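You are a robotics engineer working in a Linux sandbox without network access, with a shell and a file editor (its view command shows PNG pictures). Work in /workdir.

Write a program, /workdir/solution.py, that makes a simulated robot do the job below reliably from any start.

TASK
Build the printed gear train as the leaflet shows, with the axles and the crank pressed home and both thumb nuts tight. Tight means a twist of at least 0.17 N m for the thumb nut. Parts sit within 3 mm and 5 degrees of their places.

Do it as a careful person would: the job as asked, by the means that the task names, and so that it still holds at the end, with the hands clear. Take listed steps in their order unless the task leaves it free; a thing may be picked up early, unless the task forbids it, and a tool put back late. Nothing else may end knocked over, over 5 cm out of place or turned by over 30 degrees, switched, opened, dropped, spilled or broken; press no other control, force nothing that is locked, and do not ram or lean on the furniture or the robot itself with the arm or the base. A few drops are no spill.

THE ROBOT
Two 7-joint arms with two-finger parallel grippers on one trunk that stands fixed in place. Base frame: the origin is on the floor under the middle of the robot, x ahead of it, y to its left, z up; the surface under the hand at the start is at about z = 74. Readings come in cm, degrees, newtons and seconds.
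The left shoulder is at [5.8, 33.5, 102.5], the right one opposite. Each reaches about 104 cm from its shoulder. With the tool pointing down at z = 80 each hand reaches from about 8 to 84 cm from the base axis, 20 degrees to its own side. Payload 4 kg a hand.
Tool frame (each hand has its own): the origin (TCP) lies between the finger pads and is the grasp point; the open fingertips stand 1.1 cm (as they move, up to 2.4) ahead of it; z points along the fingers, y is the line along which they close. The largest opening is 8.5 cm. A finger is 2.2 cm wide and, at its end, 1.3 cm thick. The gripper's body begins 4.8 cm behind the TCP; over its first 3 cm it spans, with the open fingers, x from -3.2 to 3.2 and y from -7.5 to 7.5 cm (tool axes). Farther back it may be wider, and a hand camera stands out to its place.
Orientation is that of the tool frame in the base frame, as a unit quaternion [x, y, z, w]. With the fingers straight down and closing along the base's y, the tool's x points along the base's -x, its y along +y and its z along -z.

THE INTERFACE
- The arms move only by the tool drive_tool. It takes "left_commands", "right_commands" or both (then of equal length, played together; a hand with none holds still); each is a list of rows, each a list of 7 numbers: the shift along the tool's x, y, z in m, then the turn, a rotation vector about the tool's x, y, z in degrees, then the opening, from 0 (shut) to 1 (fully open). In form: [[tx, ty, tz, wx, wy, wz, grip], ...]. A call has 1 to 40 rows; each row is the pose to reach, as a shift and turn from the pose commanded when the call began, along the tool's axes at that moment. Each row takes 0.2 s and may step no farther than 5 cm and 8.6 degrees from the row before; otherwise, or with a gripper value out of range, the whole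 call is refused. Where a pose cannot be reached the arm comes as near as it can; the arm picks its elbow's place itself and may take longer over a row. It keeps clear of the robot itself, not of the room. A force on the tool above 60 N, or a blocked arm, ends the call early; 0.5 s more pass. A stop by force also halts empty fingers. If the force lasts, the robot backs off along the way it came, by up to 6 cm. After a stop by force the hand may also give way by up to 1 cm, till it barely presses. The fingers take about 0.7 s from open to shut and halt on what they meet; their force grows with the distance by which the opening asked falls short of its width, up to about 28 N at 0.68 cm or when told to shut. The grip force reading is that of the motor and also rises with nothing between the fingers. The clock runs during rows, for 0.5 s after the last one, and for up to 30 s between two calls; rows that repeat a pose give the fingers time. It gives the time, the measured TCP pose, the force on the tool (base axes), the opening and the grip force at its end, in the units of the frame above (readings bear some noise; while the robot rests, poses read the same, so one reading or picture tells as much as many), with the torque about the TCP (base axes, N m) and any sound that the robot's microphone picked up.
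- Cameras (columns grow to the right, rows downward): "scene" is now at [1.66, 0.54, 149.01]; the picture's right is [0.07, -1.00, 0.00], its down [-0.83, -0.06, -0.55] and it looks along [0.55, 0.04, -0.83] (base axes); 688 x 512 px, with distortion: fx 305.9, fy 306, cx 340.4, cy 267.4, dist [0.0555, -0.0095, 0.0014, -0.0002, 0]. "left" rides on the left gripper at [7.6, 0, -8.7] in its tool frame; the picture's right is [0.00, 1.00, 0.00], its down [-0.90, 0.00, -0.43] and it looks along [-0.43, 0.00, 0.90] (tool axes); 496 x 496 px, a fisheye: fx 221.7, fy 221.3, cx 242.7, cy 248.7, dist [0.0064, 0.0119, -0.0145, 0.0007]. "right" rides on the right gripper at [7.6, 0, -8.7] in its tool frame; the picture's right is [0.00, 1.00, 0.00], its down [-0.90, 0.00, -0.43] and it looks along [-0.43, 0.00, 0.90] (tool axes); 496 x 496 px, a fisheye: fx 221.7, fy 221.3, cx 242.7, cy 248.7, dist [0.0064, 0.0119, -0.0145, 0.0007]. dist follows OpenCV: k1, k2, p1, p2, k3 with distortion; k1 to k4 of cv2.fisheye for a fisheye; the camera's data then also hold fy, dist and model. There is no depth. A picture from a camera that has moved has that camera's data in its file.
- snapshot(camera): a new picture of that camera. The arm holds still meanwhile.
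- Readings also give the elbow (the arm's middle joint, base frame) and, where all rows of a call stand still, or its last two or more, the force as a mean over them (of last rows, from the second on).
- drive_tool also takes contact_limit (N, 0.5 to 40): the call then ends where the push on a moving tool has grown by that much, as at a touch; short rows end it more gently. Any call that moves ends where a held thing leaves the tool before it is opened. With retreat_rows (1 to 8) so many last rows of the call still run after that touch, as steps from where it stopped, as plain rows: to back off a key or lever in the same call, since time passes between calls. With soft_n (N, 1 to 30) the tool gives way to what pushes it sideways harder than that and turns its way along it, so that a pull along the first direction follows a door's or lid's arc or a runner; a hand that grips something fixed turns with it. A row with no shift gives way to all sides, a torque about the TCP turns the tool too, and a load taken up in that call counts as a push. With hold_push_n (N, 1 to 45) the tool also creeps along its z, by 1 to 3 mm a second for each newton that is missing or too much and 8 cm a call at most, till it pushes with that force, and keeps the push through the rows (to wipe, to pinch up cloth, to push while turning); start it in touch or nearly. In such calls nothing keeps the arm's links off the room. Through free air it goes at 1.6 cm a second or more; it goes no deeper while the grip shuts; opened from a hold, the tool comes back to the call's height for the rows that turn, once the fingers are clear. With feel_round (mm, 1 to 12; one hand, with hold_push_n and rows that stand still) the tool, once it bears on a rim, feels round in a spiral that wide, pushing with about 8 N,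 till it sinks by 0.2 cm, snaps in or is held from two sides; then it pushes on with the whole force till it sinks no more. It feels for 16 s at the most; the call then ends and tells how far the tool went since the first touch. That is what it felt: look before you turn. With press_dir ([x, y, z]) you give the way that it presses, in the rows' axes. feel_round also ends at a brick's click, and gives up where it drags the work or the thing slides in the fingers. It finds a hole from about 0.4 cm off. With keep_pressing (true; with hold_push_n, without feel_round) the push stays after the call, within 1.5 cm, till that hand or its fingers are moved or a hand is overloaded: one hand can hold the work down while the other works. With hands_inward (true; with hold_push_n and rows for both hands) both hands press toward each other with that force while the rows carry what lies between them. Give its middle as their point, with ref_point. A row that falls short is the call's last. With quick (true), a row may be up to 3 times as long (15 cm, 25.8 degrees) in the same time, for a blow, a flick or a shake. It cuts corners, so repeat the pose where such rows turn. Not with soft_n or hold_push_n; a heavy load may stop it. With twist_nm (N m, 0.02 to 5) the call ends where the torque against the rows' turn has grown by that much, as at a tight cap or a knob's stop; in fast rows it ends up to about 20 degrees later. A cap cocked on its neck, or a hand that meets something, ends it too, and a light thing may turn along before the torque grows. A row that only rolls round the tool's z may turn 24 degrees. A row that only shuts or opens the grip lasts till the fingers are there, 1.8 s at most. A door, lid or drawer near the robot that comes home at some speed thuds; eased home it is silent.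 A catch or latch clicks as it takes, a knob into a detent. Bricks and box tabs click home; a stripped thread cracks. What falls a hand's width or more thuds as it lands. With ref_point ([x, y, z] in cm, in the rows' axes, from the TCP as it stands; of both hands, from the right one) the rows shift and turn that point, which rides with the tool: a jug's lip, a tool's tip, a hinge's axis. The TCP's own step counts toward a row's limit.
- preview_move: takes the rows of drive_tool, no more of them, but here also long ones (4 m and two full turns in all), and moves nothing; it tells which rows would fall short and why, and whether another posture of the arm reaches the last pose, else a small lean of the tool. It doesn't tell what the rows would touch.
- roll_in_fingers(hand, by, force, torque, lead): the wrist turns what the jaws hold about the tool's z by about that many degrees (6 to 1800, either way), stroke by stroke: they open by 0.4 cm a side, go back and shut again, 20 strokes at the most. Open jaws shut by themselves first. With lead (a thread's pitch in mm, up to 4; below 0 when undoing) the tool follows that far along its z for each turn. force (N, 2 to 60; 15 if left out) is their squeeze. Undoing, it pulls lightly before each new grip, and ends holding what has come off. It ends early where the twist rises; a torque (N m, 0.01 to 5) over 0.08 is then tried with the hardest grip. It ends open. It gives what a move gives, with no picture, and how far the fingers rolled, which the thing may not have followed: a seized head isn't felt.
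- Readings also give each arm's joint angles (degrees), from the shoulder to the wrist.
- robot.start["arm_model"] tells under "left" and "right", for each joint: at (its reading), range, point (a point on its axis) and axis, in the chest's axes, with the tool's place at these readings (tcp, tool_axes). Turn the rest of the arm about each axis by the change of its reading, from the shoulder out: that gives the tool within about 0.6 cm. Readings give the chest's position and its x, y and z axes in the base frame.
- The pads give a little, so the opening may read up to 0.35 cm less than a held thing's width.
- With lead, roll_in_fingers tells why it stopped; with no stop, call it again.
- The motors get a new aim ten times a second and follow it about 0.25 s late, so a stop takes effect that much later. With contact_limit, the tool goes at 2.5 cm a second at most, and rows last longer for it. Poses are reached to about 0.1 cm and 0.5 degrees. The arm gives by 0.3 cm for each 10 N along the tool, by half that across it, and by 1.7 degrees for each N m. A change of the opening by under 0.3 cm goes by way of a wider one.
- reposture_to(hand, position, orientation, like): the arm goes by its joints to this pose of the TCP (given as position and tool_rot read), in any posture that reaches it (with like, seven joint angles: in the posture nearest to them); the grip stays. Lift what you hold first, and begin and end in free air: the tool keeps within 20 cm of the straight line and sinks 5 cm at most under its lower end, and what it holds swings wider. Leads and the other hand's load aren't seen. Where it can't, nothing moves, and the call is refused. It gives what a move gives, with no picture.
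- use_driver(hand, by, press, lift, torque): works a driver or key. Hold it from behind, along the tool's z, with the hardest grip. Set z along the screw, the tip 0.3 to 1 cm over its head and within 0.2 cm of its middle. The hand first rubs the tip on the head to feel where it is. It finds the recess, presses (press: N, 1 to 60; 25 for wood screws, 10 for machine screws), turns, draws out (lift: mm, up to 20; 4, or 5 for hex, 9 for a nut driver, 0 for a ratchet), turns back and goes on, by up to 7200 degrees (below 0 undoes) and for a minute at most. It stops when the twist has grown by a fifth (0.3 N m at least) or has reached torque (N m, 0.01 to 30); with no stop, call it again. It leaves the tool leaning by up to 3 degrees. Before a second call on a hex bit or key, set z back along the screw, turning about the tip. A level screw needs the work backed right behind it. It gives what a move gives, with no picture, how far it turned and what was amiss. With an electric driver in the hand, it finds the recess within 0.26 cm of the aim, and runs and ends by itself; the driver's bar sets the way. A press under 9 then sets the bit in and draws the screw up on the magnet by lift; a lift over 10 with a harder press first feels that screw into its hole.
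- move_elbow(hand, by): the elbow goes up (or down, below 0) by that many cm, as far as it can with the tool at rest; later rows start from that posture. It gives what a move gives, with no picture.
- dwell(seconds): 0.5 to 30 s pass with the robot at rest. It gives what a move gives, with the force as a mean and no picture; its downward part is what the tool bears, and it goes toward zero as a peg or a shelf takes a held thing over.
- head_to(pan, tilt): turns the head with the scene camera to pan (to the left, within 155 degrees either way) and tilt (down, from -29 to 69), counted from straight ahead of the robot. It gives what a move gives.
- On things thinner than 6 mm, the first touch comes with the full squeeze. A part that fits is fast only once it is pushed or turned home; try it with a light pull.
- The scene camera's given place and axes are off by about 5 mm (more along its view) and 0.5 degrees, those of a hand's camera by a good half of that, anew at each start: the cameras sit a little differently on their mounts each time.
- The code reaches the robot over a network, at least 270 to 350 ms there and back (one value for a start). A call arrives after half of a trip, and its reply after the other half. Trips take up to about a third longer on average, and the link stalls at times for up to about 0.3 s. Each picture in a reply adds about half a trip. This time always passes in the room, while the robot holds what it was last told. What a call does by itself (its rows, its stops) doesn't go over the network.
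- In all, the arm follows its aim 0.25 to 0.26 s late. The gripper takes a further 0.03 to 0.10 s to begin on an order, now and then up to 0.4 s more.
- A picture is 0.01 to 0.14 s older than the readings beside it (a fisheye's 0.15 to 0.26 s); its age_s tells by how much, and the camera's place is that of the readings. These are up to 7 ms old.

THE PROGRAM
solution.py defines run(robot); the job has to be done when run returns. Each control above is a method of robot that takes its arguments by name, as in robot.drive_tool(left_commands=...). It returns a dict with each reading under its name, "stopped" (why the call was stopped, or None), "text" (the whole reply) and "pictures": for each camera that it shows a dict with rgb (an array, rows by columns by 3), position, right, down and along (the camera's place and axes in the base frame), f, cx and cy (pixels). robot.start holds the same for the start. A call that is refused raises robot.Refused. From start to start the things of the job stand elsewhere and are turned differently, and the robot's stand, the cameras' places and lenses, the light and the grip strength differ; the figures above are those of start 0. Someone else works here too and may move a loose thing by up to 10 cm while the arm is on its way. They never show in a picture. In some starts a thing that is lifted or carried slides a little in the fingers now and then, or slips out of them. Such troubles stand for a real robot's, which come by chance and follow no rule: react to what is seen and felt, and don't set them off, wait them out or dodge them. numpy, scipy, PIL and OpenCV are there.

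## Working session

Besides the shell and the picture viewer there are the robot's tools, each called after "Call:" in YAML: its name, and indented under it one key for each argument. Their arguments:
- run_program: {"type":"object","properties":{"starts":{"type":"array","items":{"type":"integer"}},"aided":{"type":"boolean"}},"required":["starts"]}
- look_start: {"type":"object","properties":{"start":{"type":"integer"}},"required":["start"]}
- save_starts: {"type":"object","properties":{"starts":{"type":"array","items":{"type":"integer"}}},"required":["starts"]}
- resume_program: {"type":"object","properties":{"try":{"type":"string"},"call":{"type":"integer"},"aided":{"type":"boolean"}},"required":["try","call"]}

Start 0 reads:
time_s: 0.0
left_position: [48.14, 25.21, 100.0]
left_tool_rot: [0.0, 1.0, 0.0, 0.0]
left_contact_force: [-0.1, 1.0, -0.2]
left_moment: [0.01, 0.02, -0.02]
left_gripper_width: 8.53
left_grasp_force: 0.1
left_joint angles: [-22.9, 26.4, -49.7, 91.2, 20.9, 72.1, 149.8]
left_elbow: [22.43, 40.51, 140.35]
right_position: [44.23, -12.64, 107.17]
right_tool_rot: [0.0, 1.0, 0.001, 0.0]
right_contact_force: [0.1, -0.5, 0.1]
right_moment: [0.0, 0.03, 0.04]
right_gripper_width: 8.52
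right_grasp_force: 0.0
right_joint angles: [0.3, 21.5, -40.9, 80.6, 14.0, 82.9, 139.1]
right_elbow: [20.93, -33.54, 141.86]
chest position: [-0.0, -0.0, 102.49]
chest axes: [[1.0, 0.0, 0.0], [0.0, 1.0, 0.0], [0.0, 0.0, 1.0]]
head pan, tilt: [4.2, 56.5]
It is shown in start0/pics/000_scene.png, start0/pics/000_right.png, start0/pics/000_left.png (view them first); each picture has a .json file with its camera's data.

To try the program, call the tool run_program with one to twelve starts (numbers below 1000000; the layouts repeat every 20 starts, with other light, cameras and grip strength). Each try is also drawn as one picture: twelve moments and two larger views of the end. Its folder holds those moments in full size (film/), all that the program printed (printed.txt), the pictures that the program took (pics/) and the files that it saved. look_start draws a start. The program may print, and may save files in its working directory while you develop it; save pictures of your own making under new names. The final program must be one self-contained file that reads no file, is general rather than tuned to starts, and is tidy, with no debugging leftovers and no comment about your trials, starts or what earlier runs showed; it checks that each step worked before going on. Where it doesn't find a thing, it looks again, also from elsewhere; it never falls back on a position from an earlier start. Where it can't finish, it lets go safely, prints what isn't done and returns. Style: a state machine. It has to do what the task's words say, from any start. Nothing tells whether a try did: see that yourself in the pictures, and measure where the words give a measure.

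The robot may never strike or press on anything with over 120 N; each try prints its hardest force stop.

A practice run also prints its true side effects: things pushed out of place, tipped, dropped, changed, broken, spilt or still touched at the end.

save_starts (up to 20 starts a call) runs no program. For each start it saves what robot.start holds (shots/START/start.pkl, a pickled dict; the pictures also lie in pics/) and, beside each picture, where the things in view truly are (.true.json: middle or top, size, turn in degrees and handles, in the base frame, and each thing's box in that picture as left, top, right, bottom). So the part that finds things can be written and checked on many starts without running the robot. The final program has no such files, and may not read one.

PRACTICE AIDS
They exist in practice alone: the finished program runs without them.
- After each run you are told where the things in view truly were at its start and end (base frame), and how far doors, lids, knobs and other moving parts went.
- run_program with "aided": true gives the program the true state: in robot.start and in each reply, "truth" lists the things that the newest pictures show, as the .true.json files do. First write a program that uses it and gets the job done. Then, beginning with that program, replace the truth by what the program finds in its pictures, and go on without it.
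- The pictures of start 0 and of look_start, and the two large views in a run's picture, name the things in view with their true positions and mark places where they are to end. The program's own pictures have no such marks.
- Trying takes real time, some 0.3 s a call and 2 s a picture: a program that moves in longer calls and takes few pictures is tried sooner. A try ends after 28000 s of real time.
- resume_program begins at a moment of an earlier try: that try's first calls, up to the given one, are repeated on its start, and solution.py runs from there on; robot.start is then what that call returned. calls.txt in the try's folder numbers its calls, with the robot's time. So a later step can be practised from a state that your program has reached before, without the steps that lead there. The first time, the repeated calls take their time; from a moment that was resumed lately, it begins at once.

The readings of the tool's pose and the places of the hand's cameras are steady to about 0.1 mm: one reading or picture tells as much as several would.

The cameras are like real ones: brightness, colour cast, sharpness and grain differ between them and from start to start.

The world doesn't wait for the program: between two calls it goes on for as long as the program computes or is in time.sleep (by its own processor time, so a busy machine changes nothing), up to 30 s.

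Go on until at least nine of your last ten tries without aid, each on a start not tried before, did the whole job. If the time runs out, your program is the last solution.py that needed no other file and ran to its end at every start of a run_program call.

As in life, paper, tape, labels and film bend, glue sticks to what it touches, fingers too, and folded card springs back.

```bash
cd /workdir; ls -laR . | head -50; cat start0/pics/*.json; nproc; free -g; python3 -c "import cv2, scipy, numpy; print(cv2.__version__, scipy.__version__, numpy.__version__)"; pip list 2>/dev/null
```

```text
.:
total 16
drwxr-xr-x  4 agent agent 4096 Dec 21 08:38 .
drwxr-xr-x 22 root  root  4096 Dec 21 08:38 ..
drwxr-xr-x  2 agent agent 4096 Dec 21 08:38 pics
drwxr-xr-x  3 agent agent 4096 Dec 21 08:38 start0

./pics:
total 8
drwxr-xr-x 2 agent agent 4096 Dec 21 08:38 .
drwxr-xr-x 4 agent agent 4096 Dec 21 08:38 ..

./start0:
total 12
drwxr-xr-x 3 agent agent 4096 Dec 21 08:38 .
drwxr-xr-x 4 agent agent 4096 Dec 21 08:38 ..
drwxr-xr-x 2 agent agent 4096 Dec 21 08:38 pics

./start0/pics:
total 1132
drwxr-xr-x 2 agent agent   4096 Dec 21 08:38 .
drwxr-xr-x 3 agent agent   4096 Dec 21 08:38 ..
-rw-r--r-- 1 agent agent    270 Jan  1  1970 000_left.json
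-rw-r--r-- 1 agent agent 318750 Jan  1  1970 000_left.png
-rw-r--r-- 1 agent agent    267 Jan  1  1970 000_right.json
-rw-r--r-- 1 agent agent 326460 Jan  1  1970 000_right.png
-rw-r--r-- 1 agent agent    273 Jan  1  1970 000_scene.json
-rw-r--r-- 1 agent agent 488689 Jan  1  1970 000_scene.png
{"position": [40.54, 25.28, 108.6], "right": [0.0014, 1.0, -0.0003], "down": [0.9021, -0.0012, 0.4315], "along": [0.4315, -0.0009, -0.9021], "f": 221.7, "cx": 242.7, "cy": 248.7, "fy": 221.3, "dist": [0.0064, 0.0119, -0.0145, 0.0007], "model": "fisheye", "age_s": 0.243}{"position": [36.6, -12.58, 115.78], "right": [0.0017, 1.0, 0.0], "down": [0.9021, -0.0015, 0.4317], "along": [0.4317, -0.0007, -0.9021], "f": 221.7, "cx": 242.7, "cy": 248.7, "fy": 221.3, "dist": [0.0064, 0.0119, -0.0145, 0.0007], "model": "fisheye", "age_s": 0.192}{"position": [1.66, 0.54, 149.01], "right": [0.0734, -0.9973, 0.0], "down": [-0.8315, -0.0612, -0.5522], "along": [0.5507, 0.0405, -0.8337], "f": 305.9, "cx": 340.4, "cy": 267.4, "fy": 306.0, "dist": [0.0555, -0.0095, 0.0014, -0.0002, 0], "model": "radial", "age_s": 0.099}2
               total        used        free      shared  buff/cache   available
Mem:               3           0           3           0           0           3
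Swap:              0           0           0
4.12.0 1.16.1 2.3.5
```

View /workdir/start0/pics/000_scene.png

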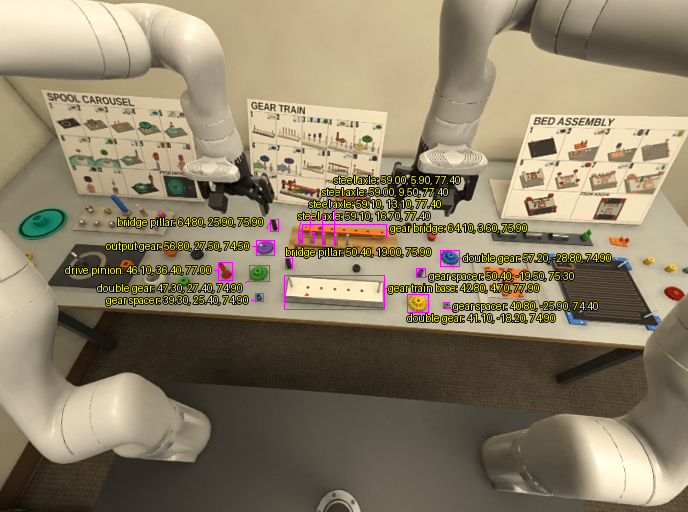

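View /workdir/start0/pics/000_right.png

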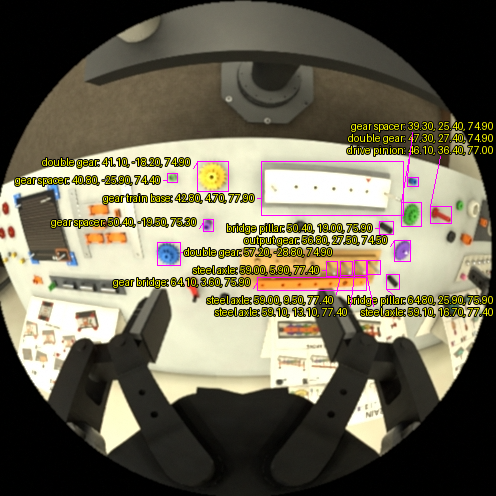

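View /workdir/start0/pics/000_left.png

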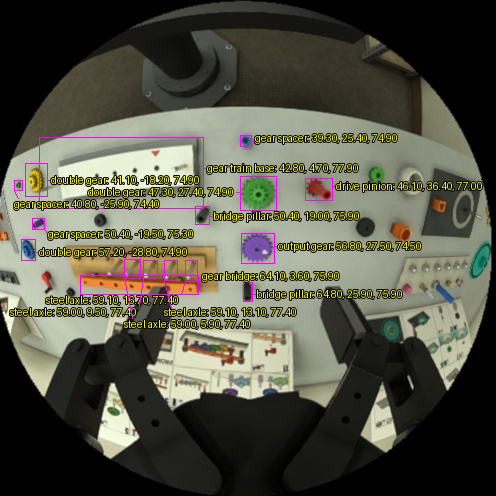

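Call:
save_starts:
  starts: [0,1,2,3,4,5,6,7,8,9,10,11,12,13,14,15,16,17,18,19]

```text
shots/0: start.pkl, pics/000_scene.true.json, pics/000_right.true.json, pics/000_left.true.json
shots/1: start.pkl, pics/000_scene.true.json, pics/000_right.true.json, pics/000_left.true.json
shots/2: start.pkl, pics/000_scene.true.json, pics/000_right.true.json, pics/000_left.true.json
shots/3: start.pkl, pics/000_scene.true.json, pics/000_right.true.json, pics/000_left.true.json
shots/4: start.pkl, pics/000_scene.true.json, pics/000_right.true.json, pics/000_left.true.json
shots/5: start.pkl, pics/000_scene.true.json, pics/000_right.true.json, pics/000_left.true.json
shots/6: start.pkl, pics/000_scene.true.json, pics/000_right.true.json, pics/000_left.true.json
shots/7: start.pkl, pics/000_scene.true.json, pics/000_right.true.json, pics/000_left.true.json
shots/8: start.pkl, pics/000_scene.true.json, pics/000_right.true.json, pics/000_left.true.json
shots/9: start.pkl, pics/000_scene.true.json, pics/000_right.true.json, pics/000_left.true.json
shots/10: start.pkl, pics/000_scene.true.json, pics/000_right.true.json, pics/000_left.true.json
shots/11: start.pkl, pics/000_scene.true.json, pics/000_right.true.json, pics/000_left.true.json
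shots/12: start.pkl, pics/000_scene.true.json, pics/000_right.true.json, pics/000_left.true.json
shots/13: start.pkl, pics/000_scene.true.json, pics/000_right.true.json, pics/000_left.true.json
shots/14: start.pkl, pics/000_scene.true.json, pics/000_right.true.json, pics/000_left.true.json
shots/15: start.pkl, pics/000_scene.true.json, pics/000_right.true.json, pics/000_left.true.json
shots/16: start.pkl, pics/000_scene.true.json, pics/000_right.true.json, pics/000_left.true.json
shots/17: start.pkl, pics/000_scene.true.json, pics/000_right.true.json, pics/000_left.true.json
shots/18: start.pkl, pics/000_scene.true.json, pics/000_right.true.json, pics/000_left.true.json
shots/19: start.pkl, pics/000_scene.true.json, pics/000_right.true.json, pics/000_left.true.json
```

Call:
look_start:
  start: 1

```text
time_s: 0.0
left_position: [45.05, 30.37, 109.0]
left_tool_rot: [0.0, 1.0, 0.0, 0.0]
left_contact_force: [-0.5, -0.1, 0.8]
left_moment: [0.03, -0.02, -0.01]
left_gripper_width: 8.53
left_grasp_force: 0.1
left_joint angles: [-19.9, 13.1, -30.3, 85.3, 6.6, 83.3, 169.5]
left_elbow: [14.46, 36.6, 143.57]
right_position: [44.38, -12.01, 109.92]
right_tool_rot: [0.001, 1.0, 0.0, 0.001]
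right_contact_force: [0.1, 0.4, 0.0]
right_moment: [0.0, -0.01, 0.01]
right_gripper_width: 8.53
right_grasp_force: 0.0
right_joint angles: [7.3, 19.9, -31.7, 75.5, 10.4, 87.3, 142.0]
right_elbow: [20.12, -31.78, 142.11]
chest position: [0.01, -0.01, 102.5]
chest axes: [[1.0, 0.0, 0.0], [0.0, 1.0, 0.0], [0.0, 0.0, 1.0]]
head pan, tilt: [5.2, 67.4]
pictures: runs/002_start1/pics/000_scene.png, runs/002_start1/pics/000_right.png, runs/002_start1/pics/000_left.png
```

```bash
cd /workdir; ls -R shots/0 runs; cat shots/0/pics/000_scene.true.json | python3 -m json.tool --compact | sed 's/},{/},\n{/g'; python3 -c "
import pickle
d=pickle.load(open('shots/0/start.pkl','rb'))
for k,v in d.items():
    if k=='pictures':
        for c,p in v.items(): print(c,{a:(b if a!='rgb' else b.shape) for a,b in p.items()})
    else: print(k,':',v)
"
```

```text
runs:
002_start1

runs/002_start1:
pics

runs/002_start1/pics:
000_left.json
000_left.png
000_right.json
000_right.png
000_scene.json
000_scene.png

shots/0:
pics
start.pkl

shots/0/pics:
000_left.json
000_left.png
000_left.true.json
000_right.json
000_right.png
000_right.true.json
000_scene.json
000_scene.png
000_scene.true.json
{"time_s":0.0,"things":[{"name":"gear train base","centre":[42.8,4.7,77.9],"size":[27.4,8.4,7.9],"yaw":-90.0,"tilt":0,"foot_top_z":[74.0,81.9],"box":[284,275,384,309]},
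{"name":"bridge pillar","centre":[64.8,25.9,75.9],"size":[1.6,1.6,3.8],"yaw":-136.0,"tilt":0,"foot_top_z":[74.0,77.8],"box":[270,219,278,231]},
{"name":"bridge pillar","centre":[50.4,19.0,75.9],"size":[1.6,1.6,3.8],"yaw":145.0,"tilt":0,"foot_top_z":[74.0,77.8],"box":[285,258,292,269]},
{"name":"drive pinion","centre":[46.1,36.4,77.0],"size":[2.9,2.8,6.0],"yaw":-116.0,"tilt":0,"foot_top_z":[74.0,80.0],"box":[218,262,232,280]},
{"name":"double gear","centre":[41.1,-18.2,74.9],"size":[5.4,5.4,1.8],"yaw":62.0,"tilt":0,"foot_top_z":[74.0,75.8],"box":[407,294,428,312]},
{"name":"double gear","centre":[47.3,27.4,74.9],"size":[5.4,5.4,1.8],"yaw":69.0,"tilt":0,"foot_top_z":[74.0,75.8],"box":[249,265,269,281]},
{"name":"gear spacer","centre":[40.8,-25.9,74.4],"size":[1.6,1.6,0.9],"yaw":161.0,"tilt":0,"foot_top_z":[74.0,74.9],"box":[443,302,449,308]},
{"name":"double gear","centre":[57.2,-28.8,74.9],"size":[5.4,5.4,1.8],"yaw":100.0,"tilt":0,"foot_top_z":[74.0,75.8],"box":[440,250,459,266]},
{"name":"gear spacer","centre":[39.3,25.4,74.9],"size":[1.6,1.6,1.8],"yaw":86.0,"tilt":0,"foot_top_z":[74.0,75.8],"box":[255,293,263,301]},
{"name":"output gear","centre":[56.8,27.5,74.5],"size":[5.4,5.4,1.0],"yaw":66.0,"tilt":0,"foot_top_z":[74.0,75.0],"box":[256,240,274,255]},
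{"name":"gear spacer","centre":[50.4,-19.5,75.3],"size":[1.6,1.6,2.7],"yaw":162.0,"tilt":0,"foot_top_z":[74.0,76.7],"box":[416,268,425,277]},
{"name":"gear bridge","centre":[64.1,3.6,75.9],"size":[26.2,2.2,0.8],"yaw":-91.0,"tilt":0,"foot_top_z":[75.5,76.3],"box":[302,224,386,237]},
{"name":"steel axle","centre":[59.1,16.7,77.4],"size":[0.8,0.8,5.8],"yaw":89.0,"tilt":0,"foot_top_z":[74.5,80.3],"box":[298,231,302,243]},
{"name":"steel axle","centre":[59.1,13.1,77.4],"size":[0.8,0.8,5.8],"yaw":89.0,"tilt":0,"foot_top_z":[74.5,80.3],"box":[309,232,314,243]},
{"name":"steel axle","centre":[59.0,9.5,77.4],"size":[0.8,0.8,5.8],"yaw":89.0,"tilt":0,"foot_top_z":[74.5,80.3],"box":[322,232,325,244]},
{"name":"steel axle","centre":[59.0,5.9,77.4],"size":[0.8,0.8,5.8],"yaw":89.0,"tilt":0,"foot_top_z":[74.5,80.3],"box":[334,233,337,245]}]}
stopped : None
text : time_s: 0.0
left_position: [48.14, 25.21, 100.0]
left_tool_rot: [0.0, 1.0, 0.0, 0.0]
left_contact_force: [-0.1, 1.0, -0.2]
left_moment: [0.01, 0.02, -0.02]
left_gripper_width: 8.53
left_grasp_force: 0.1
left_joint angles: [-22.9, 26.4, -49.7, 91.2, 20.9, 72.1, 149.8]
left_elbow: [22.43, 40.51, 140.35]
right_position: [44.23, -12.64, 107.17]
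right_tool_rot: [0.0, 1.0, 0.001, 0.0]
right_contact_force: [0.1, -0.5, 0.1]
right_moment: [0.0, 0.03, 0.04]
right_gripper_width: 8.52
right_grasp_force: 0.0
right_joint angles: [0.3, 21.5, -40.9, 80.6, 14.0, 82.9, 139.1]
right_elbow: [20.93, -33.54, 141.86]
chest position: [-0.0, -0.0, 102.49]
chest axes: [[1.0, 0.0, 0.0], [0.0, 1.0, 0.0], [0.0, 0.0, 1.0]]
head pan, tilt: [4.2, 56.5]
time_s : 0.0
left_position : [48.14, 25.21, 100.0]
left_tool_rot : [0.0, 1.0, 0.0, 0.0]
left_contact_force : [-0.1, 1.0, -0.2]
left_moment : [0.01, 0.02, -0.02]
left_gripper_width : 8.53
left_grasp_force : 0.1
left_joint angles : [-22.9, 26.4, -49.7, 91.2, 20.9, 72.1, 149.8]
left_elbow : [22.43, 40.51, 140.35]
right_position : [44.23, -12.64, 107.17]
right_tool_rot : [0.0, 1.0, 0.001, 0.0]
right_contact_force : [0.1, -0.5, 0.1]
right_moment : [0.0, 0.03, 0.04]
right_gripper_width : 8.52
right_grasp_force : 0.0
right_joint angles : [0.3, 21.5, -40.9, 80.6, 14.0, 82.9, 139.1]
right_elbow : [20.93, -33.54, 141.86]
chest position : [-0.0, -0.0, 102.49]
chest axes : [[1.0, 0.0, 0.0], [0.0, 1.0, 0.0], [0.0, 0.0, 1.0]]
head pan, tilt : [4.2, 56.5]
scene {'position': array([  1.66,   0.54, 149.01]), 'right': array([ 0.0734, -0.9973,  0.    ]), 'down': array([-0.8315, -0.0612, -0.5522]), 'along': array([ 0.5507,  0.0405, -0.8337]), 'f': 305.9, 'cx': 340.4, 'cy': 267.4, 'fy': 306.0, 'dist': array([ 0.0555, -0.0095,  0.0014, -0.0002,  0.    ]), 'model': 'radial', 'age_s': 0.099, 'rgb': (512, 688, 3)}
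right {'position': array([ 36.6 , -12.58, 115.78]), 'right': array([0.0017, 1.    , 0.    ]), 'down': array([ 0.9021, -0.0015,  0.4317]), 'along': array([ 4.317e-01, -7.000e-04, -9.021e-01]), 'f': 221.7, 'cx': 242.7, 'cy': 248.7, 'fy': 221.3, 'dist': array([ 0.0064,  0.0119, -0.0145,  0.0007]), 'model': 'fisheye', 'age_s': 0.192, 'rgb': (496, 496, 3)}
left {'position': array([ 40.54,  25.28, 108.6 ]), 'right': array([ 1.4e-03,  1.0e+00, -3.0e-04]), 'down': array([ 0.9021, -0.0012,  0.4315]), 'along': array([ 4.315e-01, -9.000e-04, -9.021e-01]), 'f': 221.7, 'cx': 242.7, 'cy': 248.7, 'fy': 221.3, 'dist': array([ 0.0064,  0.0119, -0.0145,  0.0007]), 'model': 'fisheye', 'age_s': 0.243, 'rgb': (496, 496, 3)}
arm_model : {'left': {'at': [-22.95, 26.43, -49.66, 91.2, 20.9, 72.13, 149.76], 'range': [[-175.0, 175.0], [-126.0, 126.0], [-175.0, 175.0], [2.0, 145.0], [-175.0, 175.0], [-117.0, 117.0], [-175.0, 175.0]], 'point': [[6.0, 33.0, -12.84], [5.79, 33.49, 0.0], [14.16, 37.73, 18.84], [22.55, 40.83, 37.89], [39.45, 30.29, 31.72], [48.15, 25.2, 28.46], [48.14, 25.19, 11.72]], 'axis': [[0.0, 0.0, -1.0], [-0.3899, 0.9208, 0.0], [0.4099, 0.1736, 0.8955], [0.3761, 0.8623, -0.3392], [0.8223, -0.4793, -0.3069], [0.5037, 0.8639, 0.0004], [0.0002, 0.0003, -1.0]], 'slides': [False, False, False, False, False, False, False], 'tcp': [48.15, 25.2, -2.49], 'tool_axes': [[-1.0, 0.0002, -0.0002], [0.0002, 1.0, 0.0003], [0.0002, 0.0003, -1.0]]}, 'right': {'at': [0.3, 21.49, -40.92, 80.62, 13.98, 82.95, 139.07], 'range': [[-175.0, 175.0], [-126.0, 126.0], [-175.0, 175.0], [2.0, 145.0], [-175.0, 175.0], [-117.0, 117.0], [-175.0, 175.0]], 'point': [[6.0, -33.0, -12.84], [6.0, -33.54, 0.0], [13.71, -34.13, 19.57], [21.03, -33.61, 39.3], [36.27, -19.58, 36.92], [44.21, -12.68, 35.64], [44.21, -12.65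, 18.89]], 'axis': [[0.0, 0.0, 1.0], [-0.0053, 1.0, 0.0], [-0.3664, -0.0019, -0.9305], [-0.6134, 0.7524, 0.24], [-0.75, -0.6502, 0.1215], [-0.655, 0.7556, 0.0002], [-0.0008, -0.001, 1.0]], 'slides': [False, False, False, False, False, False, False], 'tcp': [44.22, -12.64, 4.69], 'tool_axes': [[-1.0, 0.0002, -0.0008], [0.0002, 1.0, 0.001], [0.0008, 0.001, -1.0]]}}
```

View /workdir/runs/002_start1/pics/000_scene.png

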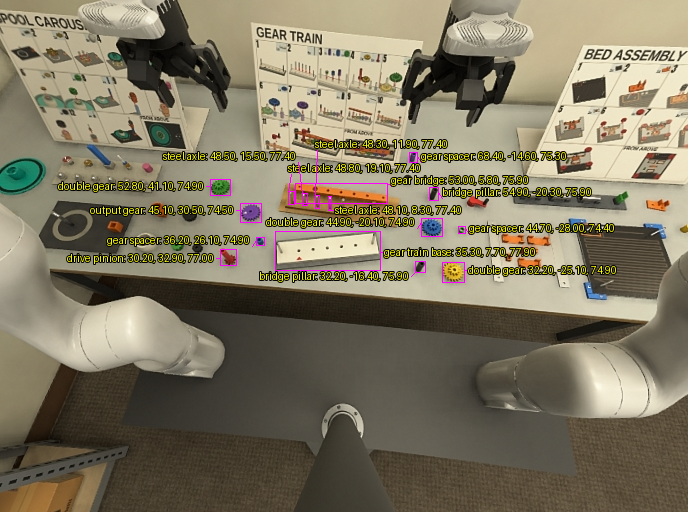

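```bash
cd /workdir; mkdir -p v; python3 -c "
import cv2
im=cv2.imread('shots/1/pics/000_scene.png')
cv2.imwrite('v/a.png',cv2.resize(im[10:300,180:520],None,fx=4,fy=4,interpolation=cv2.INTER_CUBIC))
im=cv2.imread('shots/0/pics/000_left.png')
cv2.imwrite('v/b.png',cv2.resize(im[100:340,0:400],None,fx=4,fy=4,interpolation=cv2.INTER_CUBIC))
"
python3 - <<'E'
import json
for s in range(20):
    T={}
    for c in ['scene','left','right']:
        for t in json.load(open(f'/workdir/shots/{s}/pics/000_{c}.true.json'))['things']:
            T[(t['name'],tuple(t['centre']))]=t
    print(s,' | '.join(f"{k[0].replace('gear ','').replace('steel ','').replace('bridge p','p')} {k[1][0]},{k[1][1]},{k[1][2]} y{t['yaw']:.0f}" for k,t in T.items()))
E
```

```text
0 train base 42.8,4.7,77.9 y-90 | pillar 64.8,25.9,75.9 y-136 | pillar 50.4,19.0,75.9 y145 | drive pinion 46.1,36.4,77.0 y-116 | double gear 41.1,-18.2,74.9 y62 | double gear 47.3,27.4,74.9 y69 | spacer 40.8,-25.9,74.4 y161 | double gear 57.2,-28.8,74.9 y100 | spacer 39.3,25.4,74.9 y86 | output gear 56.8,27.5,74.5 y66 | spacer 50.4,-19.5,75.3 y162 | bridge 64.1,3.6,75.9 y-91 | axle 59.1,16.7,77.4 y89 | axle 59.1,13.1,77.4 y89 | axle 59.0,9.5,77.4 y89 | axle 59.0,5.9,77.4 y89
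1 train base 35.3,7.7,77.9 y-79 | pillar 54.9,-20.3,75.9 y15 | pillar 32.2,-16.4,75.9 y-46 | drive pinion 30.2,32.9,77.0 y-113 | double gear 32.2,-25.1,74.9 y144 | double gear 52.8,41.1,74.9 y177 | spacer 44.7,-28.0,74.4 y0 | double gear 44.9,-20.1,74.9 y-96 | spacer 36.2,26.1,74.9 y-1 | output gear 45.1,30.5,74.5 y108 | spacer 68.4,-14.6,75.3 y-104 | bridge 53.0,5.8,75.9 y-94 | axle 48.8,19.1,77.4 y86 | axle 48.5,15.5,77.4 y86 | axle 48.3,11.9,77.4 y86 | axle 48.1,8.3,77.4 y86
2 train base 41.1,-8.4,77.9 y-90 | pillar 36.2,-25.1,75.9 y172 | pillar 62.6,-25.0,75.9 y-162 | drive pinion 33.4,-7.4,77.0 y96 | double gear 32.9,-43.6,74.9 y-169 | double gear 57.1,12.3,74.9 y-66 | spacer 53.5,-36.2,74.4 y178 | double gear 44.8,-33.4,74.9 y166 | spacer 31.8,-14.8,74.9 y83 | output gear 68.3,9.1,74.5 y-169 | spacer 43.4,-44.0,75.3 y-112 | bridge 58.9,-12.0,75.9 y-90 | axle 53.8,1.0,77.4 y90 | axle 53.8,-2.6,77.4 y90 | axle 53.8,-6.2,77.4 y90 | axle 53.8,-9.8,77.4 y90
3 train base 35.7,9.1,77.9 y-89 | pillar 54.1,-14.5,75.9 y173 | pillar 50.3,-11.3,75.9 y-137 | drive pinion 44.2,32.8,77.0 y114 | double gear 35.7,-16.9,74.9 y51 | double gear 33.6,27.8,74.9 y106 | spacer 60.8,-20.4,74.4 y-76 | double gear 34.1,-25.6,74.9 y80 | spacer 27.8,13.5,74.9 y1 | output gear 41.9,42.9,74.5 y-161 | spacer 29.5,-14.3,75.3 y-98 | bridge 54.4,10.9,75.9 y-91 | axle 49.5,24.0,77.4 y89 | axle 49.4,20.4,77.4 y89 | axle 49.4,16.8,77.4 y89 | axle 49.4,13.2,77.4 y89
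4 train base 36.6,18.9,77.9 y-83 | pillar 54.1,-10.4,74.8 y-178 | pillar 56.3,-20.5,75.9 y-111 | drive pinion 51.2,36.8,77.0 y-48 | double gear 35.4,-11.0,74.9 y-142 | double gear 52.8,44.5,74.9 y-141 | spacer 29.9,-0.3,74.4 y4 | double gear 45.7,-20.7,74.9 y-91 | spacer 60.9,26.0,74.9 y66 | output gear 34.9,41.2,74.5 y-24 | spacer 37.9,-2.6,75.3 y-167 | bridge 54.5,8.7,75.9 y-90 | axle 49.3,21.7,77.4 y90 | axle 49.3,18.1,77.4 y90 | axle 49.4,14.5,77.4 y90 | axle 49.4,10.9,77.4 y90
5 train base 43.1,5.9,77.9 y-98 | pillar 61.2,-19.4,75.9 y176 | pillar 31.8,5.3,75.9 y-109 | drive pinion 64.1,16.8,77.0 y137 | double gear 35.8,24.9,74.9 y-177 | double gear 51.0,34.9,74.9 y-140 | spacer 32.9,-11.6,74.4 y57 | double gear 53.8,-17.2,74.9 y-132 | spacer 34.2,32.1,74.9 y-141 | output gear 59.6,31.2,74.5 y-83 | spacer 38.1,-17.4,75.3 y2 | bridge 58.9,8.0,75.9 y-90 | axle 53.8,21.0,77.4 y90 | axle 53.8,17.4,77.4 y90 | axle 53.8,13.8,77.4 y90 | axle 53.8,10.2,77.4 y90
6 train base 53.5,-11.9,77.9 y-96 | pillar 45.2,-14.0,75.9 y72 | pillar 75.3,-4.4,75.9 y-130 | drive pinion 43.3,-8.2,77.0 y107 | double gear 45.8,-34.3,74.9 y162 | double gear 47.7,20.9,74.9 y29 | spacer 61.1,-35.7,74.4 y-61 | double gear 48.9,-42.6,74.9 y73 | spacer 58.9,6.2,74.9 y124 | output gear 63.3,25.6,74.5 y-87 | spacer 41.5,-46.8,75.3 y157 | bridge 69.8,-7.9,75.9 y-92 | axle 65.0,5.2,77.4 y88 | axle 64.9,1.6,77.4 y88 | axle 64.8,-2.0,77.4 y88 | axle 64.7,-5.6,77.4 y88
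7 train base 47.6,1.3,77.9 y-83 | pillar 37.2,1.9,75.9 y-24 | pillar 38.9,-9.3,75.9 y-114 | drive pinion 58.2,21.2,77.0 y90 | double gear 43.1,-20.0,74.9 y-37 | double gear 42.3,34.4,74.9 y-41 | spacer 71.5,-31.7,74.4 y-26 | double gear 54.5,-25.4,74.9 y-167 | spacer 47.8,18.1,74.9 y-107 | output gear 43.9,25.3,74.5 y154 | spacer 37.0,-5.4,75.3 y177 | bridge 63.4,-3.0,75.9 y-90 | axle 58.2,10.0,77.4 y90 | axle 58.3,6.4,77.4 y90 | axle 58.3,2.8,77.4 y90 | axle 58.3,-0.8,77.4 y90
8 train base 46.1,-3.7,77.9 y-91 | pillar 69.5,8.2,75.9 y-13 | pillar 36.5,3.9,75.9 y89 | drive pinion 59.7,19.8,77.0 y31 | double gear 62.9,-28.7,74.9 y-6 | double gear 49.2,18.8,74.9 y-146 | spacer 70.2,-4.0,74.4 y-47 | double gear 47.2,-32.9,74.9 y28 | spacer 72.2,15.2,74.9 y-84 | output gear 55.2,27.6,74.5 y-179 | spacer 43.6,-22.0,75.3 y2 | bridge 63.9,-7.0,75.9 y-90 | axle 58.8,6.0,77.4 y90 | axle 58.8,2.4,77.4 y90 | axle 58.8,-1.2,77.4 y90 | axle 58.8,-4.8,77.4 y90
9 train base 36.9,-1.4,77.9 y-91 | pillar 66.0,-9.5,75.9 y26 | pillar 60.7,-28.2,75.9 y-94 | drive pinion 36.3,24.5,77.0 y-124 | double gear 37.9,-25.8,74.9 y-59 | double gear 39.1,32.7,74.9 y122 | spacer 43.7,-34.0,74.4 y-58 | double gear 50.3,-24.7,74.9 y-171 | spacer 36.0,17.5,74.9 y-168 | output gear 57.7,29.1,74.5 y-68 | spacer 48.3,-34.2,75.3 y125 | bridge 59.2,-1.4,75.9 y-89 | axle 53.9,11.5,77.4 y91 | axle 54.0,7.9,77.4 y91 | axle 54.0,4.3,77.4 y91 | axle 54.1,0.7,77.4 y91
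10 train base 30.1,4.3,77.9 y-95 | pillar 29.0,-17.6,75.9 y24 | pillar 38.2,5.7,75.9 y-171 | drive pinion 30.7,22.6,77.0 y156 | double gear 47.0,-27.0,74.9 y95 | double gear 26.4,30.1,74.9 y-12 | spacer 26.1,-21.7,74.4 y78 | double gear 33.6,-27.6,74.9 y-46 | spacer 56.3,5.9,74.9 y-65 | output gear 37.7,30.6,74.5 y-74 | spacer 34.2,-13.7,75.3 y-76 | bridge 50.3,4.0,75.9 y-94 | axle 46.2,17.4,77.4 y86 | axle 45.9,13.8,77.4 y86 | axle 45.7,10.2,77.4 y86 | axle 45.4,6.6,77.4 y86
11 train base 36.0,-7.0,77.9 y-90 | pillar 46.5,-27.2,75.9 y84 | pillar 43.0,-25.0,75.9 y-111 | drive pinion 59.3,16.5,77.0 y-161 | double gear 33.9,-27.5,74.9 y104 | double gear 33.0,15.6,74.9 y-61 | spacer 54.3,-39.9,74.4 y47 | double gear 30.2,-36.1,74.9 y-170 | spacer 28.9,4.1,74.9 y-111 | output gear 39.8,28.1,74.5 y-2 | spacer 43.3,-14.2,75.3 y-146 | bridge 53.9,-7.0,75.9 y-90 | axle 48.8,6.0,77.4 y90 | axle 48.8,2.4,77.4 y90 | axle 48.8,-1.2,77.4 y90 | axle 48.8,-4.8,77.4 y90
12 train base 42.2,-6.1,77.9 y-85 | pillar 63.9,7.5,75.9 y158 | pillar 59.5,-24.4,75.9 y-149 | drive pinion 67.2,2.9,77.0 y-100 | double gear 34.5,-30.8,74.9 y29 | double gear 36.9,26.2,74.9 y163 | spacer 33.6,-39.5,74.4 y65 | double gear 52.1,-28.0,74.9 y67 | spacer 34.7,14.1,74.9 y-150 | output gear 52.3,28.9,74.5 y139 | spacer 60.1,-33.7,75.3 y122 | bridge 57.6,-4.0,75.9 y-88 | axle 52.1,8.8,77.4 y92 | axle 52.2,5.2,77.4 y92 | axle 52.3,1.6,77.4 y92 | axle 52.4,-2.0,77.4 y92
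13 train base 43.5,2.9,77.9 y-97 | pillar 57.8,-28.0,75.9 y132 | pillar 31.9,-13.9,75.9 y-150 | drive pinion 47.4,37.5,77.0 y-33 | double gear 60.5,-20.5,74.9 y-61 | double gear 38.8,27.4,74.9 y36 | spacer 33.5,-7.6,74.4 y-102 | double gear 42.9,-23.8,74.9 y-79 | spacer 49.1,42.6,74.9 y50 | output gear 32.5,5.9,74.5 y7 | spacer 49.0,-18.4,75.3 y-116 | bridge 58.9,3.0,75.9 y-90 | axle 53.8,16.0,77.4 y90 | axle 53.8,12.4,77.4 y90 | axle 53.8,8.8,77.4 y90 | axle 53.8,5.2,77.4 y90
14 train base 46.6,-0.7,77.9 y-89 | pillar 62.6,-16.8,75.9 y170 | pillar 61.7,-21.0,75.9 y103 | drive pinion 45.2,42.0,77.0 y-57 | double gear 40.4,-21.9,74.9 y-122 | double gear 48.6,24.5,74.9 y6 | spacer 72.1,-12.7,74.4 y67 | double gear 53.6,-28.1,74.9 y-128 | spacer 42.8,24.8,74.9 y178 | output gear 60.1,28.0,74.5 y-69 | spacer 57.0,-18.5,75.3 y37 | bridge 63.9,3.0,75.9 y-90 | axle 58.8,16.0,77.4 y90 | axle 58.8,12.4,77.4 y90 | axle 58.8,8.8,77.4 y90 | axle 58.8,5.2,77.4 y90
15 train base 44.2,4.4,77.9 y-90 | pillar 35.8,0.7,75.9 y156 | pillar 44.9,-21.8,75.9 y-55 | drive pinion 68.0,18.7,77.0 y-101 | double gear 33.4,-6.0,74.9 y-165 | double gear 42.8,34.6,74.9 y-109 | spacer 42.8,-17.1,74.4 y-9 | double gear 50.8,-27.7,74.9 y15 | spacer 34.0,20.2,74.9 y47 | output gear 42.0,24.0,74.5 y151 | spacer 35.0,-30.0,75.3 y-179 | bridge 58.4,-3.0,75.9 y-93 | axle 53.9,10.2,77.4 y87 | axle 53.8,6.6,77.4 y87 | axle 53.6,3.0,77.4 y87 | axle 53.4,-0.6,77.4 y87
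16 train base 35.9,-7.6,77.9 y-91 | pillar 43.8,-2.8,75.9 y-125 | pillar 36.9,-41.8,75.9 y-100 | drive pinion 28.0,1.9,77.0 y-164 | double gear 29.3,-34.8,74.9 y25 | double gear 48.5,22.2,74.9 y-169 | spacer 60.2,-8.0,74.4 y-82 | double gear 39.9,-29.8,74.9 y19 | spacer 30.2,9.9,74.9 y70 | output gear 37.3,17.4,74.5 y100 | spacer 27.9,-4.3,75.3 y-47 | bridge 54.8,-10.0,75.9 y-88 | axle 49.3,2.8,77.4 y92 | axle 49.4,-0.8,77.4 y92 | axle 49.5,-4.4,77.4 y92 | axle 49.7,-8.0,77.4 y92
17 train base 29.8,-2.4,77.9 y74 | pillar 37.9,-19.5,74.8 y-92 | pillar 55.5,-18.6,75.9 y155 | drive pinion 37.3,19.1,77.0 y-90 | double gear 27.2,-33.2,74.9 y-54 | double gear 50.0,31.5,74.9 y7 | spacer 55.6,1.5,74.4 y-42 | double gear 44.9,-31.7,74.9 y156 | spacer 23.3,14.5,74.9 y105 | output gear 33.8,30.8,74.5 y54 | spacer 22.3,-19.8,75.3 y-96 | bridge 48.4,-7.1,75.9 y-93 | axle 43.9,6.1,77.4 y87 | axle 43.7,2.5,77.4 y87 | axle 43.5,-1.1,77.4 y87 | axle 43.4,-4.7,77.4 y87
18 train base 46.6,0.2,77.9 y-99 | pillar 39.1,-27.3,75.9 y-40 | pillar 72.7,-3.2,75.9 y-91 | drive pinion 42.7,21.1,77.0 y-69 | double gear 46.7,-25.2,74.9 y-77 | double gear 57.5,33.7,74.9 y117 | spacer 68.6,-20.7,74.4 y-126 | double gear 54.9,-31.1,74.9 y-160 | spacer 52.1,19.3,74.9 y12 | output gear 61.2,21.5,74.5 y126 | spacer 62.4,-22.2,75.3 y-31 | bridge 63.9,-2.0,75.9 y-90 | axle 58.8,11.0,77.4 y90 | axle 58.8,7.4,77.4 y90 | axle 58.8,3.8,77.4 y90 | axle 58.8,0.2,77.4 y90
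19 train base 52.7,-1.4,77.9 y-78 | pillar 63.3,-32.0,75.9 y-170 | pillar 65.2,-16.7,74.8 y178 | drive pinion 73.6,25.8,77.0 y154 | double gear 51.7,-21.7,74.9 y-90 | double gear 45.6,19.1,74.9 y106 | spacer 59.0,-20.5,74.4 y177 | double gear 64.9,-26.1,74.9 y-15 | spacer 53.1,31.5,74.9 y-109 | output gear 55.7,20.5,74.5 y-102 | spacer 67.8,-33.3,75.3 y-137 | bridge 71.3,2.5,75.9 y-95 | axle 67.4,15.9,77.4 y85 | axle 67.1,12.3,77.4 y85 | axle 66.7,8.7,77.4 y85 | axle 66.4,5.2,77.4 y85
```

View /workdir/v/a.png

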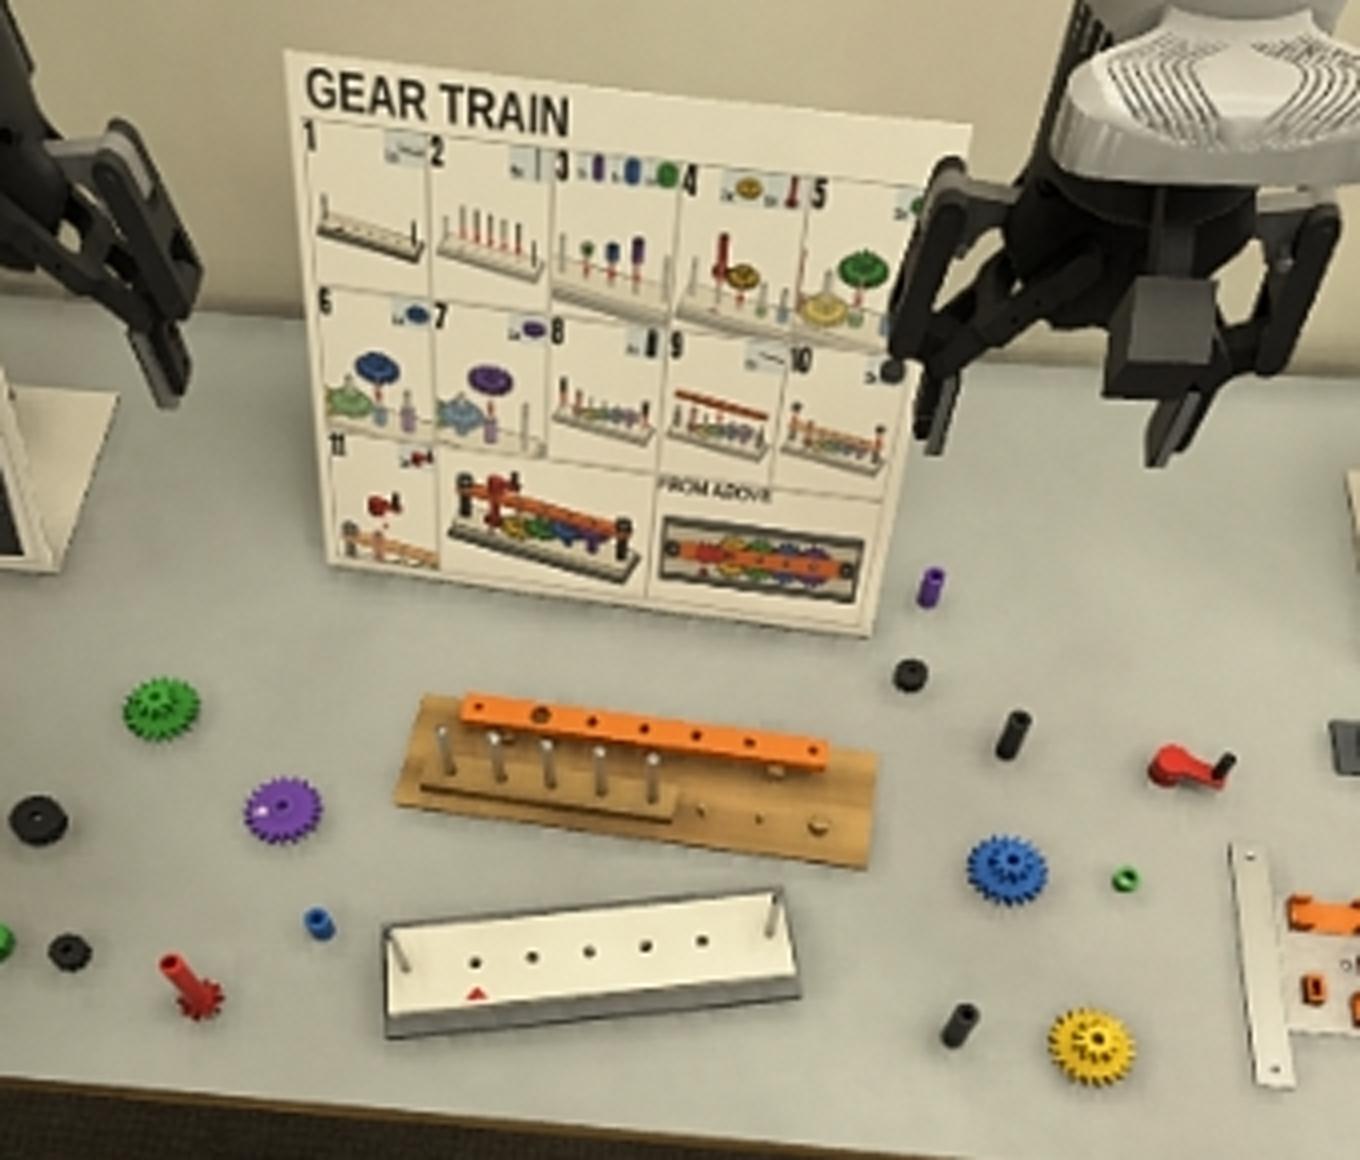

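View /workdir/v/b.png

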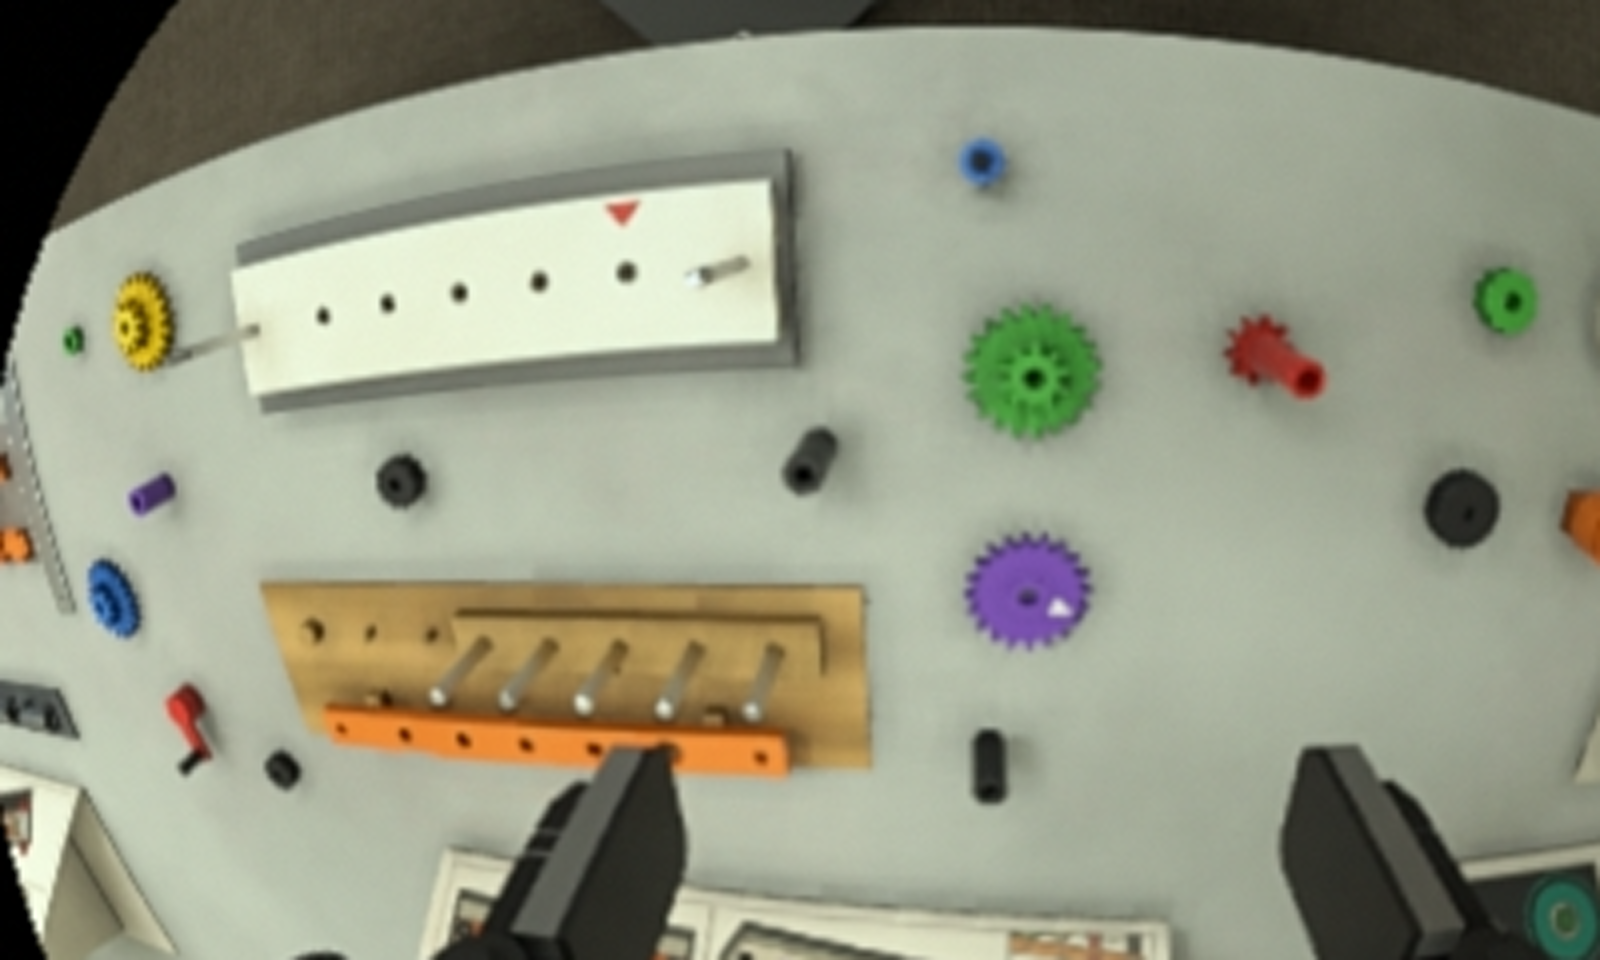

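```bash
cd /workdir; cat > cam.py <<'E'
import numpy as np, cv2, pickle, json
def project(p,P):
    P=np.asarray(P,float)
    R=np.array([p['right'],p['down'],p['along']],float)
    Q=(P-np.asarray(p['position']))@R.T
    d=p['dist']
    if p['model']=='fisheye':
        r=np.hypot(Q[...,0],Q[...,1])+1e-12
        th=np.arctan2(r,Q[...,2]); t2=th*th
        td=th*(1+t2*(d[0]+t2*(d[1]+t2*(d[2]+t2*d[3]))))
        x=Q[...,0]/r*td; y=Q[...,1]/r*td
    else:
        a=Q[...,0]/Q[...,2]; b=Q[...,1]/Q[...,2]; r2=a*a+b*b
        k=1+r2*(d[0]+r2*(d[1]+r2*d[4]))
        x=a*k+2*d[2]*a*b+d[3]*(r2+2*a*a); y=b*k+d[2]*(r2+2*b*b)+2*d[3]*a*b
    return np.stack([p['cx']+p['f']*x,p['cy']+p['fy']*y],-1)
def ortho(p,x0,x1,y0,y1,z,s):
    xs=np.arange(x1,x0,-1/s); ys=np.arange(y1,y0,-1/s)
    X,Y=np.meshgrid(xs,ys,indexing='ij')
    uv=project(p,np.stack([X,Y,np.full_like(X,z)],-1)).astype(np.float32)
    return cv2.remap(p['rgb'],uv[...,0],uv[...,1],cv2.INTER_CUBIC)
def load(path):
    p=json.load(open(path.replace('.png','.json')))
    p={k:(np.array(v) if isinstance(v,list) else v) for k,v in p.items()}
    p['rgb']=cv2.imread(path)[...,::-1].copy()
    return p
E
python3 - <<'E'
import sys; sys.path.insert(0,'/workdir')
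from cam import *
for g in range(4):
    ims=[]
    for s in range(g*5,g*5+5):
        d=pickle.load(open(f'/workdir/shots/{s}/start.pkl','rb'))
        o=ortho(d['pictures']['scene'],15,90,-75,75,74,6)
        cv2.putText(o,str(s),(5,25),0,1,(255,0,0),2)
        ims.append(o)
    ims.append(np.zeros_like(ims[0]))
    im=np.vstack([np.hstack(ims[i:i+2]) for i in (0,2,4)])
    cv2.imwrite(f'/workdir/v/o{g}.png',im[...,::-1])
for s in range(20):
    d=pickle.load(open(f'/workdir/shots/{s}/start.pkl','rb'))
    print(s,d['left_position'],d['right_position'],d['head pan, tilt'],d['chest position'],d['pictures']['left']['f'],d['pictures']['left']['rgb'].shape,d['pictures']['scene']['f'],d['pictures']['scene']['rgb'].shape,d['pictures']['scene']['position'])
E
```

```text
0 [48.14, 25.21, 100.0] [44.23, -12.64, 107.17] [4.2, 56.5] [-0.0, -0.0, 102.49] 221.7 (496, 496, 3) 305.9 (512, 688, 3) [  1.66   0.54 149.01]
1 [45.05, 30.37, 109.0] [44.38, -12.01, 109.92] [5.2, 67.4] [0.01, -0.01, 102.5] 221.7 (496, 496, 3) 300.9 (512, 688, 3) [  0.27   0.53 147.81]
2 [37.6, 1.03, 103.1] [54.52, -44.75, 100.32] [-15.4, 56.9] [0.0, -0.01, 102.49] 221.7 (496, 496, 3) 364.7 (512, 688, 3) [  1.34  -1.91 149.01]
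3 [47.53, 26.34, 102.35] [52.19, -15.12, 103.37] [3.5, 59.4] [0.02, 0.01, 102.48] 221.7 (496, 496, 3) 313.9 (512, 688, 3) [  1.3    0.43 148.7 ]
4 [44.86, 30.72, 110.23] [53.37, -10.19, 100.61] [12.4, 63.6] [0.0, -0.0, 102.46] 221.7 (496, 496, 3) 282.6 (512, 688, 3) [  0.64   1.37 148.21]
5 [46.41, 49.34, 102.58] [37.63, 0.03, 107.15] [3.8, 57.6] [0.0, 0.0, 102.48] 221.7 (496, 496, 3) 331.4 (512, 688, 3) [  1.51   0.46 148.92]
6 [44.23, 12.58, 109.74] [39.8, -23.07, 110.36] [-8.7, 53.5] [0.01, 0.0, 102.47] 221.7 (496, 496, 3) 278.9 (512, 688, 3) [  1.88  -1.15 149.44]
7 [47.79, 25.88, 106.34] [51.9, -16.03, 101.25] [-3.8, 55.5] [-0.0, -0.01, 102.47] 221.7 (496, 496, 3) 346.5 (512, 688, 3) [  1.74  -0.48 149.19]
8 [44.41, 11.86, 105.43] [50.71, -19.56, 103.95] [-1.0, 55.0] [0.02, -0.0, 102.5] 221.7 (496, 496, 3) 295.8 (512, 688, 3) [ 1.8100e+00 -1.3000e-01  1.4926e+02]
9 [43.38, 15.27, 107.84] [48.63, -24.34, 100.87] [4.9, 58.0] [0.0, -0.01, 102.46] 221.7 (496, 496, 3) 299.8 (512, 688, 3) [  1.45   0.61 148.88]
10 [48.66, 24.18, 100.54] [49.51, -22.5, 103.27] [-0.1, 62.8] [0.0, -0.01, 102.48] 221.7 (496, 496, 3) 270.6 (512, 688, 3) [ 9.1000e-01 -1.0000e-02  1.4831e+02]
11 [45.56, 6.29, 110.4] [50.67, -36.68, 107.19] [-8.1, 59.7] [-0.02, 0.0, 102.49] 221.7 (496, 496, 3) 364.9 (512, 688, 3) [  1.2   -0.96 148.66]
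12 [43.49, 14.9, 105.24] [46.26, -28.51, 107.01] [-12.8, 59.6] [0.01, 0.01, 102.49] 221.7 (496, 496, 3) 366.6 (512, 688, 3) [  1.11  -1.51 148.67]
13 [47.11, 27.07, 102.15] [51.73, -16.63, 99.97] [1.4, 59.5] [-0.01, 0.0, 102.49] 221.7 (496, 496, 3) 275.0 (512, 688, 3) [  1.3    0.17 148.7 ]
14 [47.63, 26.17, 107.57] [52.48, -14.07, 100.09] [4.4, 55.2] [-0.01, -0.0, 102.47] 221.7 (496, 496, 3) 289.6 (512, 688, 3) [  1.78   0.57 149.23]
15 [42.09, 18.49, 109.38] [43.82, -14.0, 110.29] [0.5, 56.3] [-0.01, 0.01, 102.48] 221.7 (496, 496, 3) 318.5 (512, 688, 3) [1.6700e+00 7.0000e-02 1.4909e+02]
16 [44.9, 9.92, 107.61] [41.38, -35.24, 108.7] [-7.1, 57.1] [0.01, -0.01, 102.47] 221.7 (496, 496, 3) 325.5 (512, 688, 3) [  1.53  -0.9  148.99]
17 [44.01, 13.32, 105.46] [48.41, -24.7, 101.9] [-10.9, 66.8] [0.0, -0.01, 102.48] 221.7 (496, 496, 3) 320.9 (512, 688, 3) [  0.27  -1.14 147.87]
18 [43.77, 14.11, 106.25] [41.64, -19.5, 107.08] [-3.1, 52.6] [0.03, -0.0, 102.47] 221.7 (496, 496, 3) 306.5 (512, 688, 3) [  2.06  -0.42 149.56]
19 [46.23, 28.54, 109.86] [51.99, -15.7, 99.61] [-2.3, 54.6] [0.0, -0.02, 102.49] 221.7 (496, 496, 3) 315.9 (512, 688, 3) [  1.86  -0.29 149.3 ]
```

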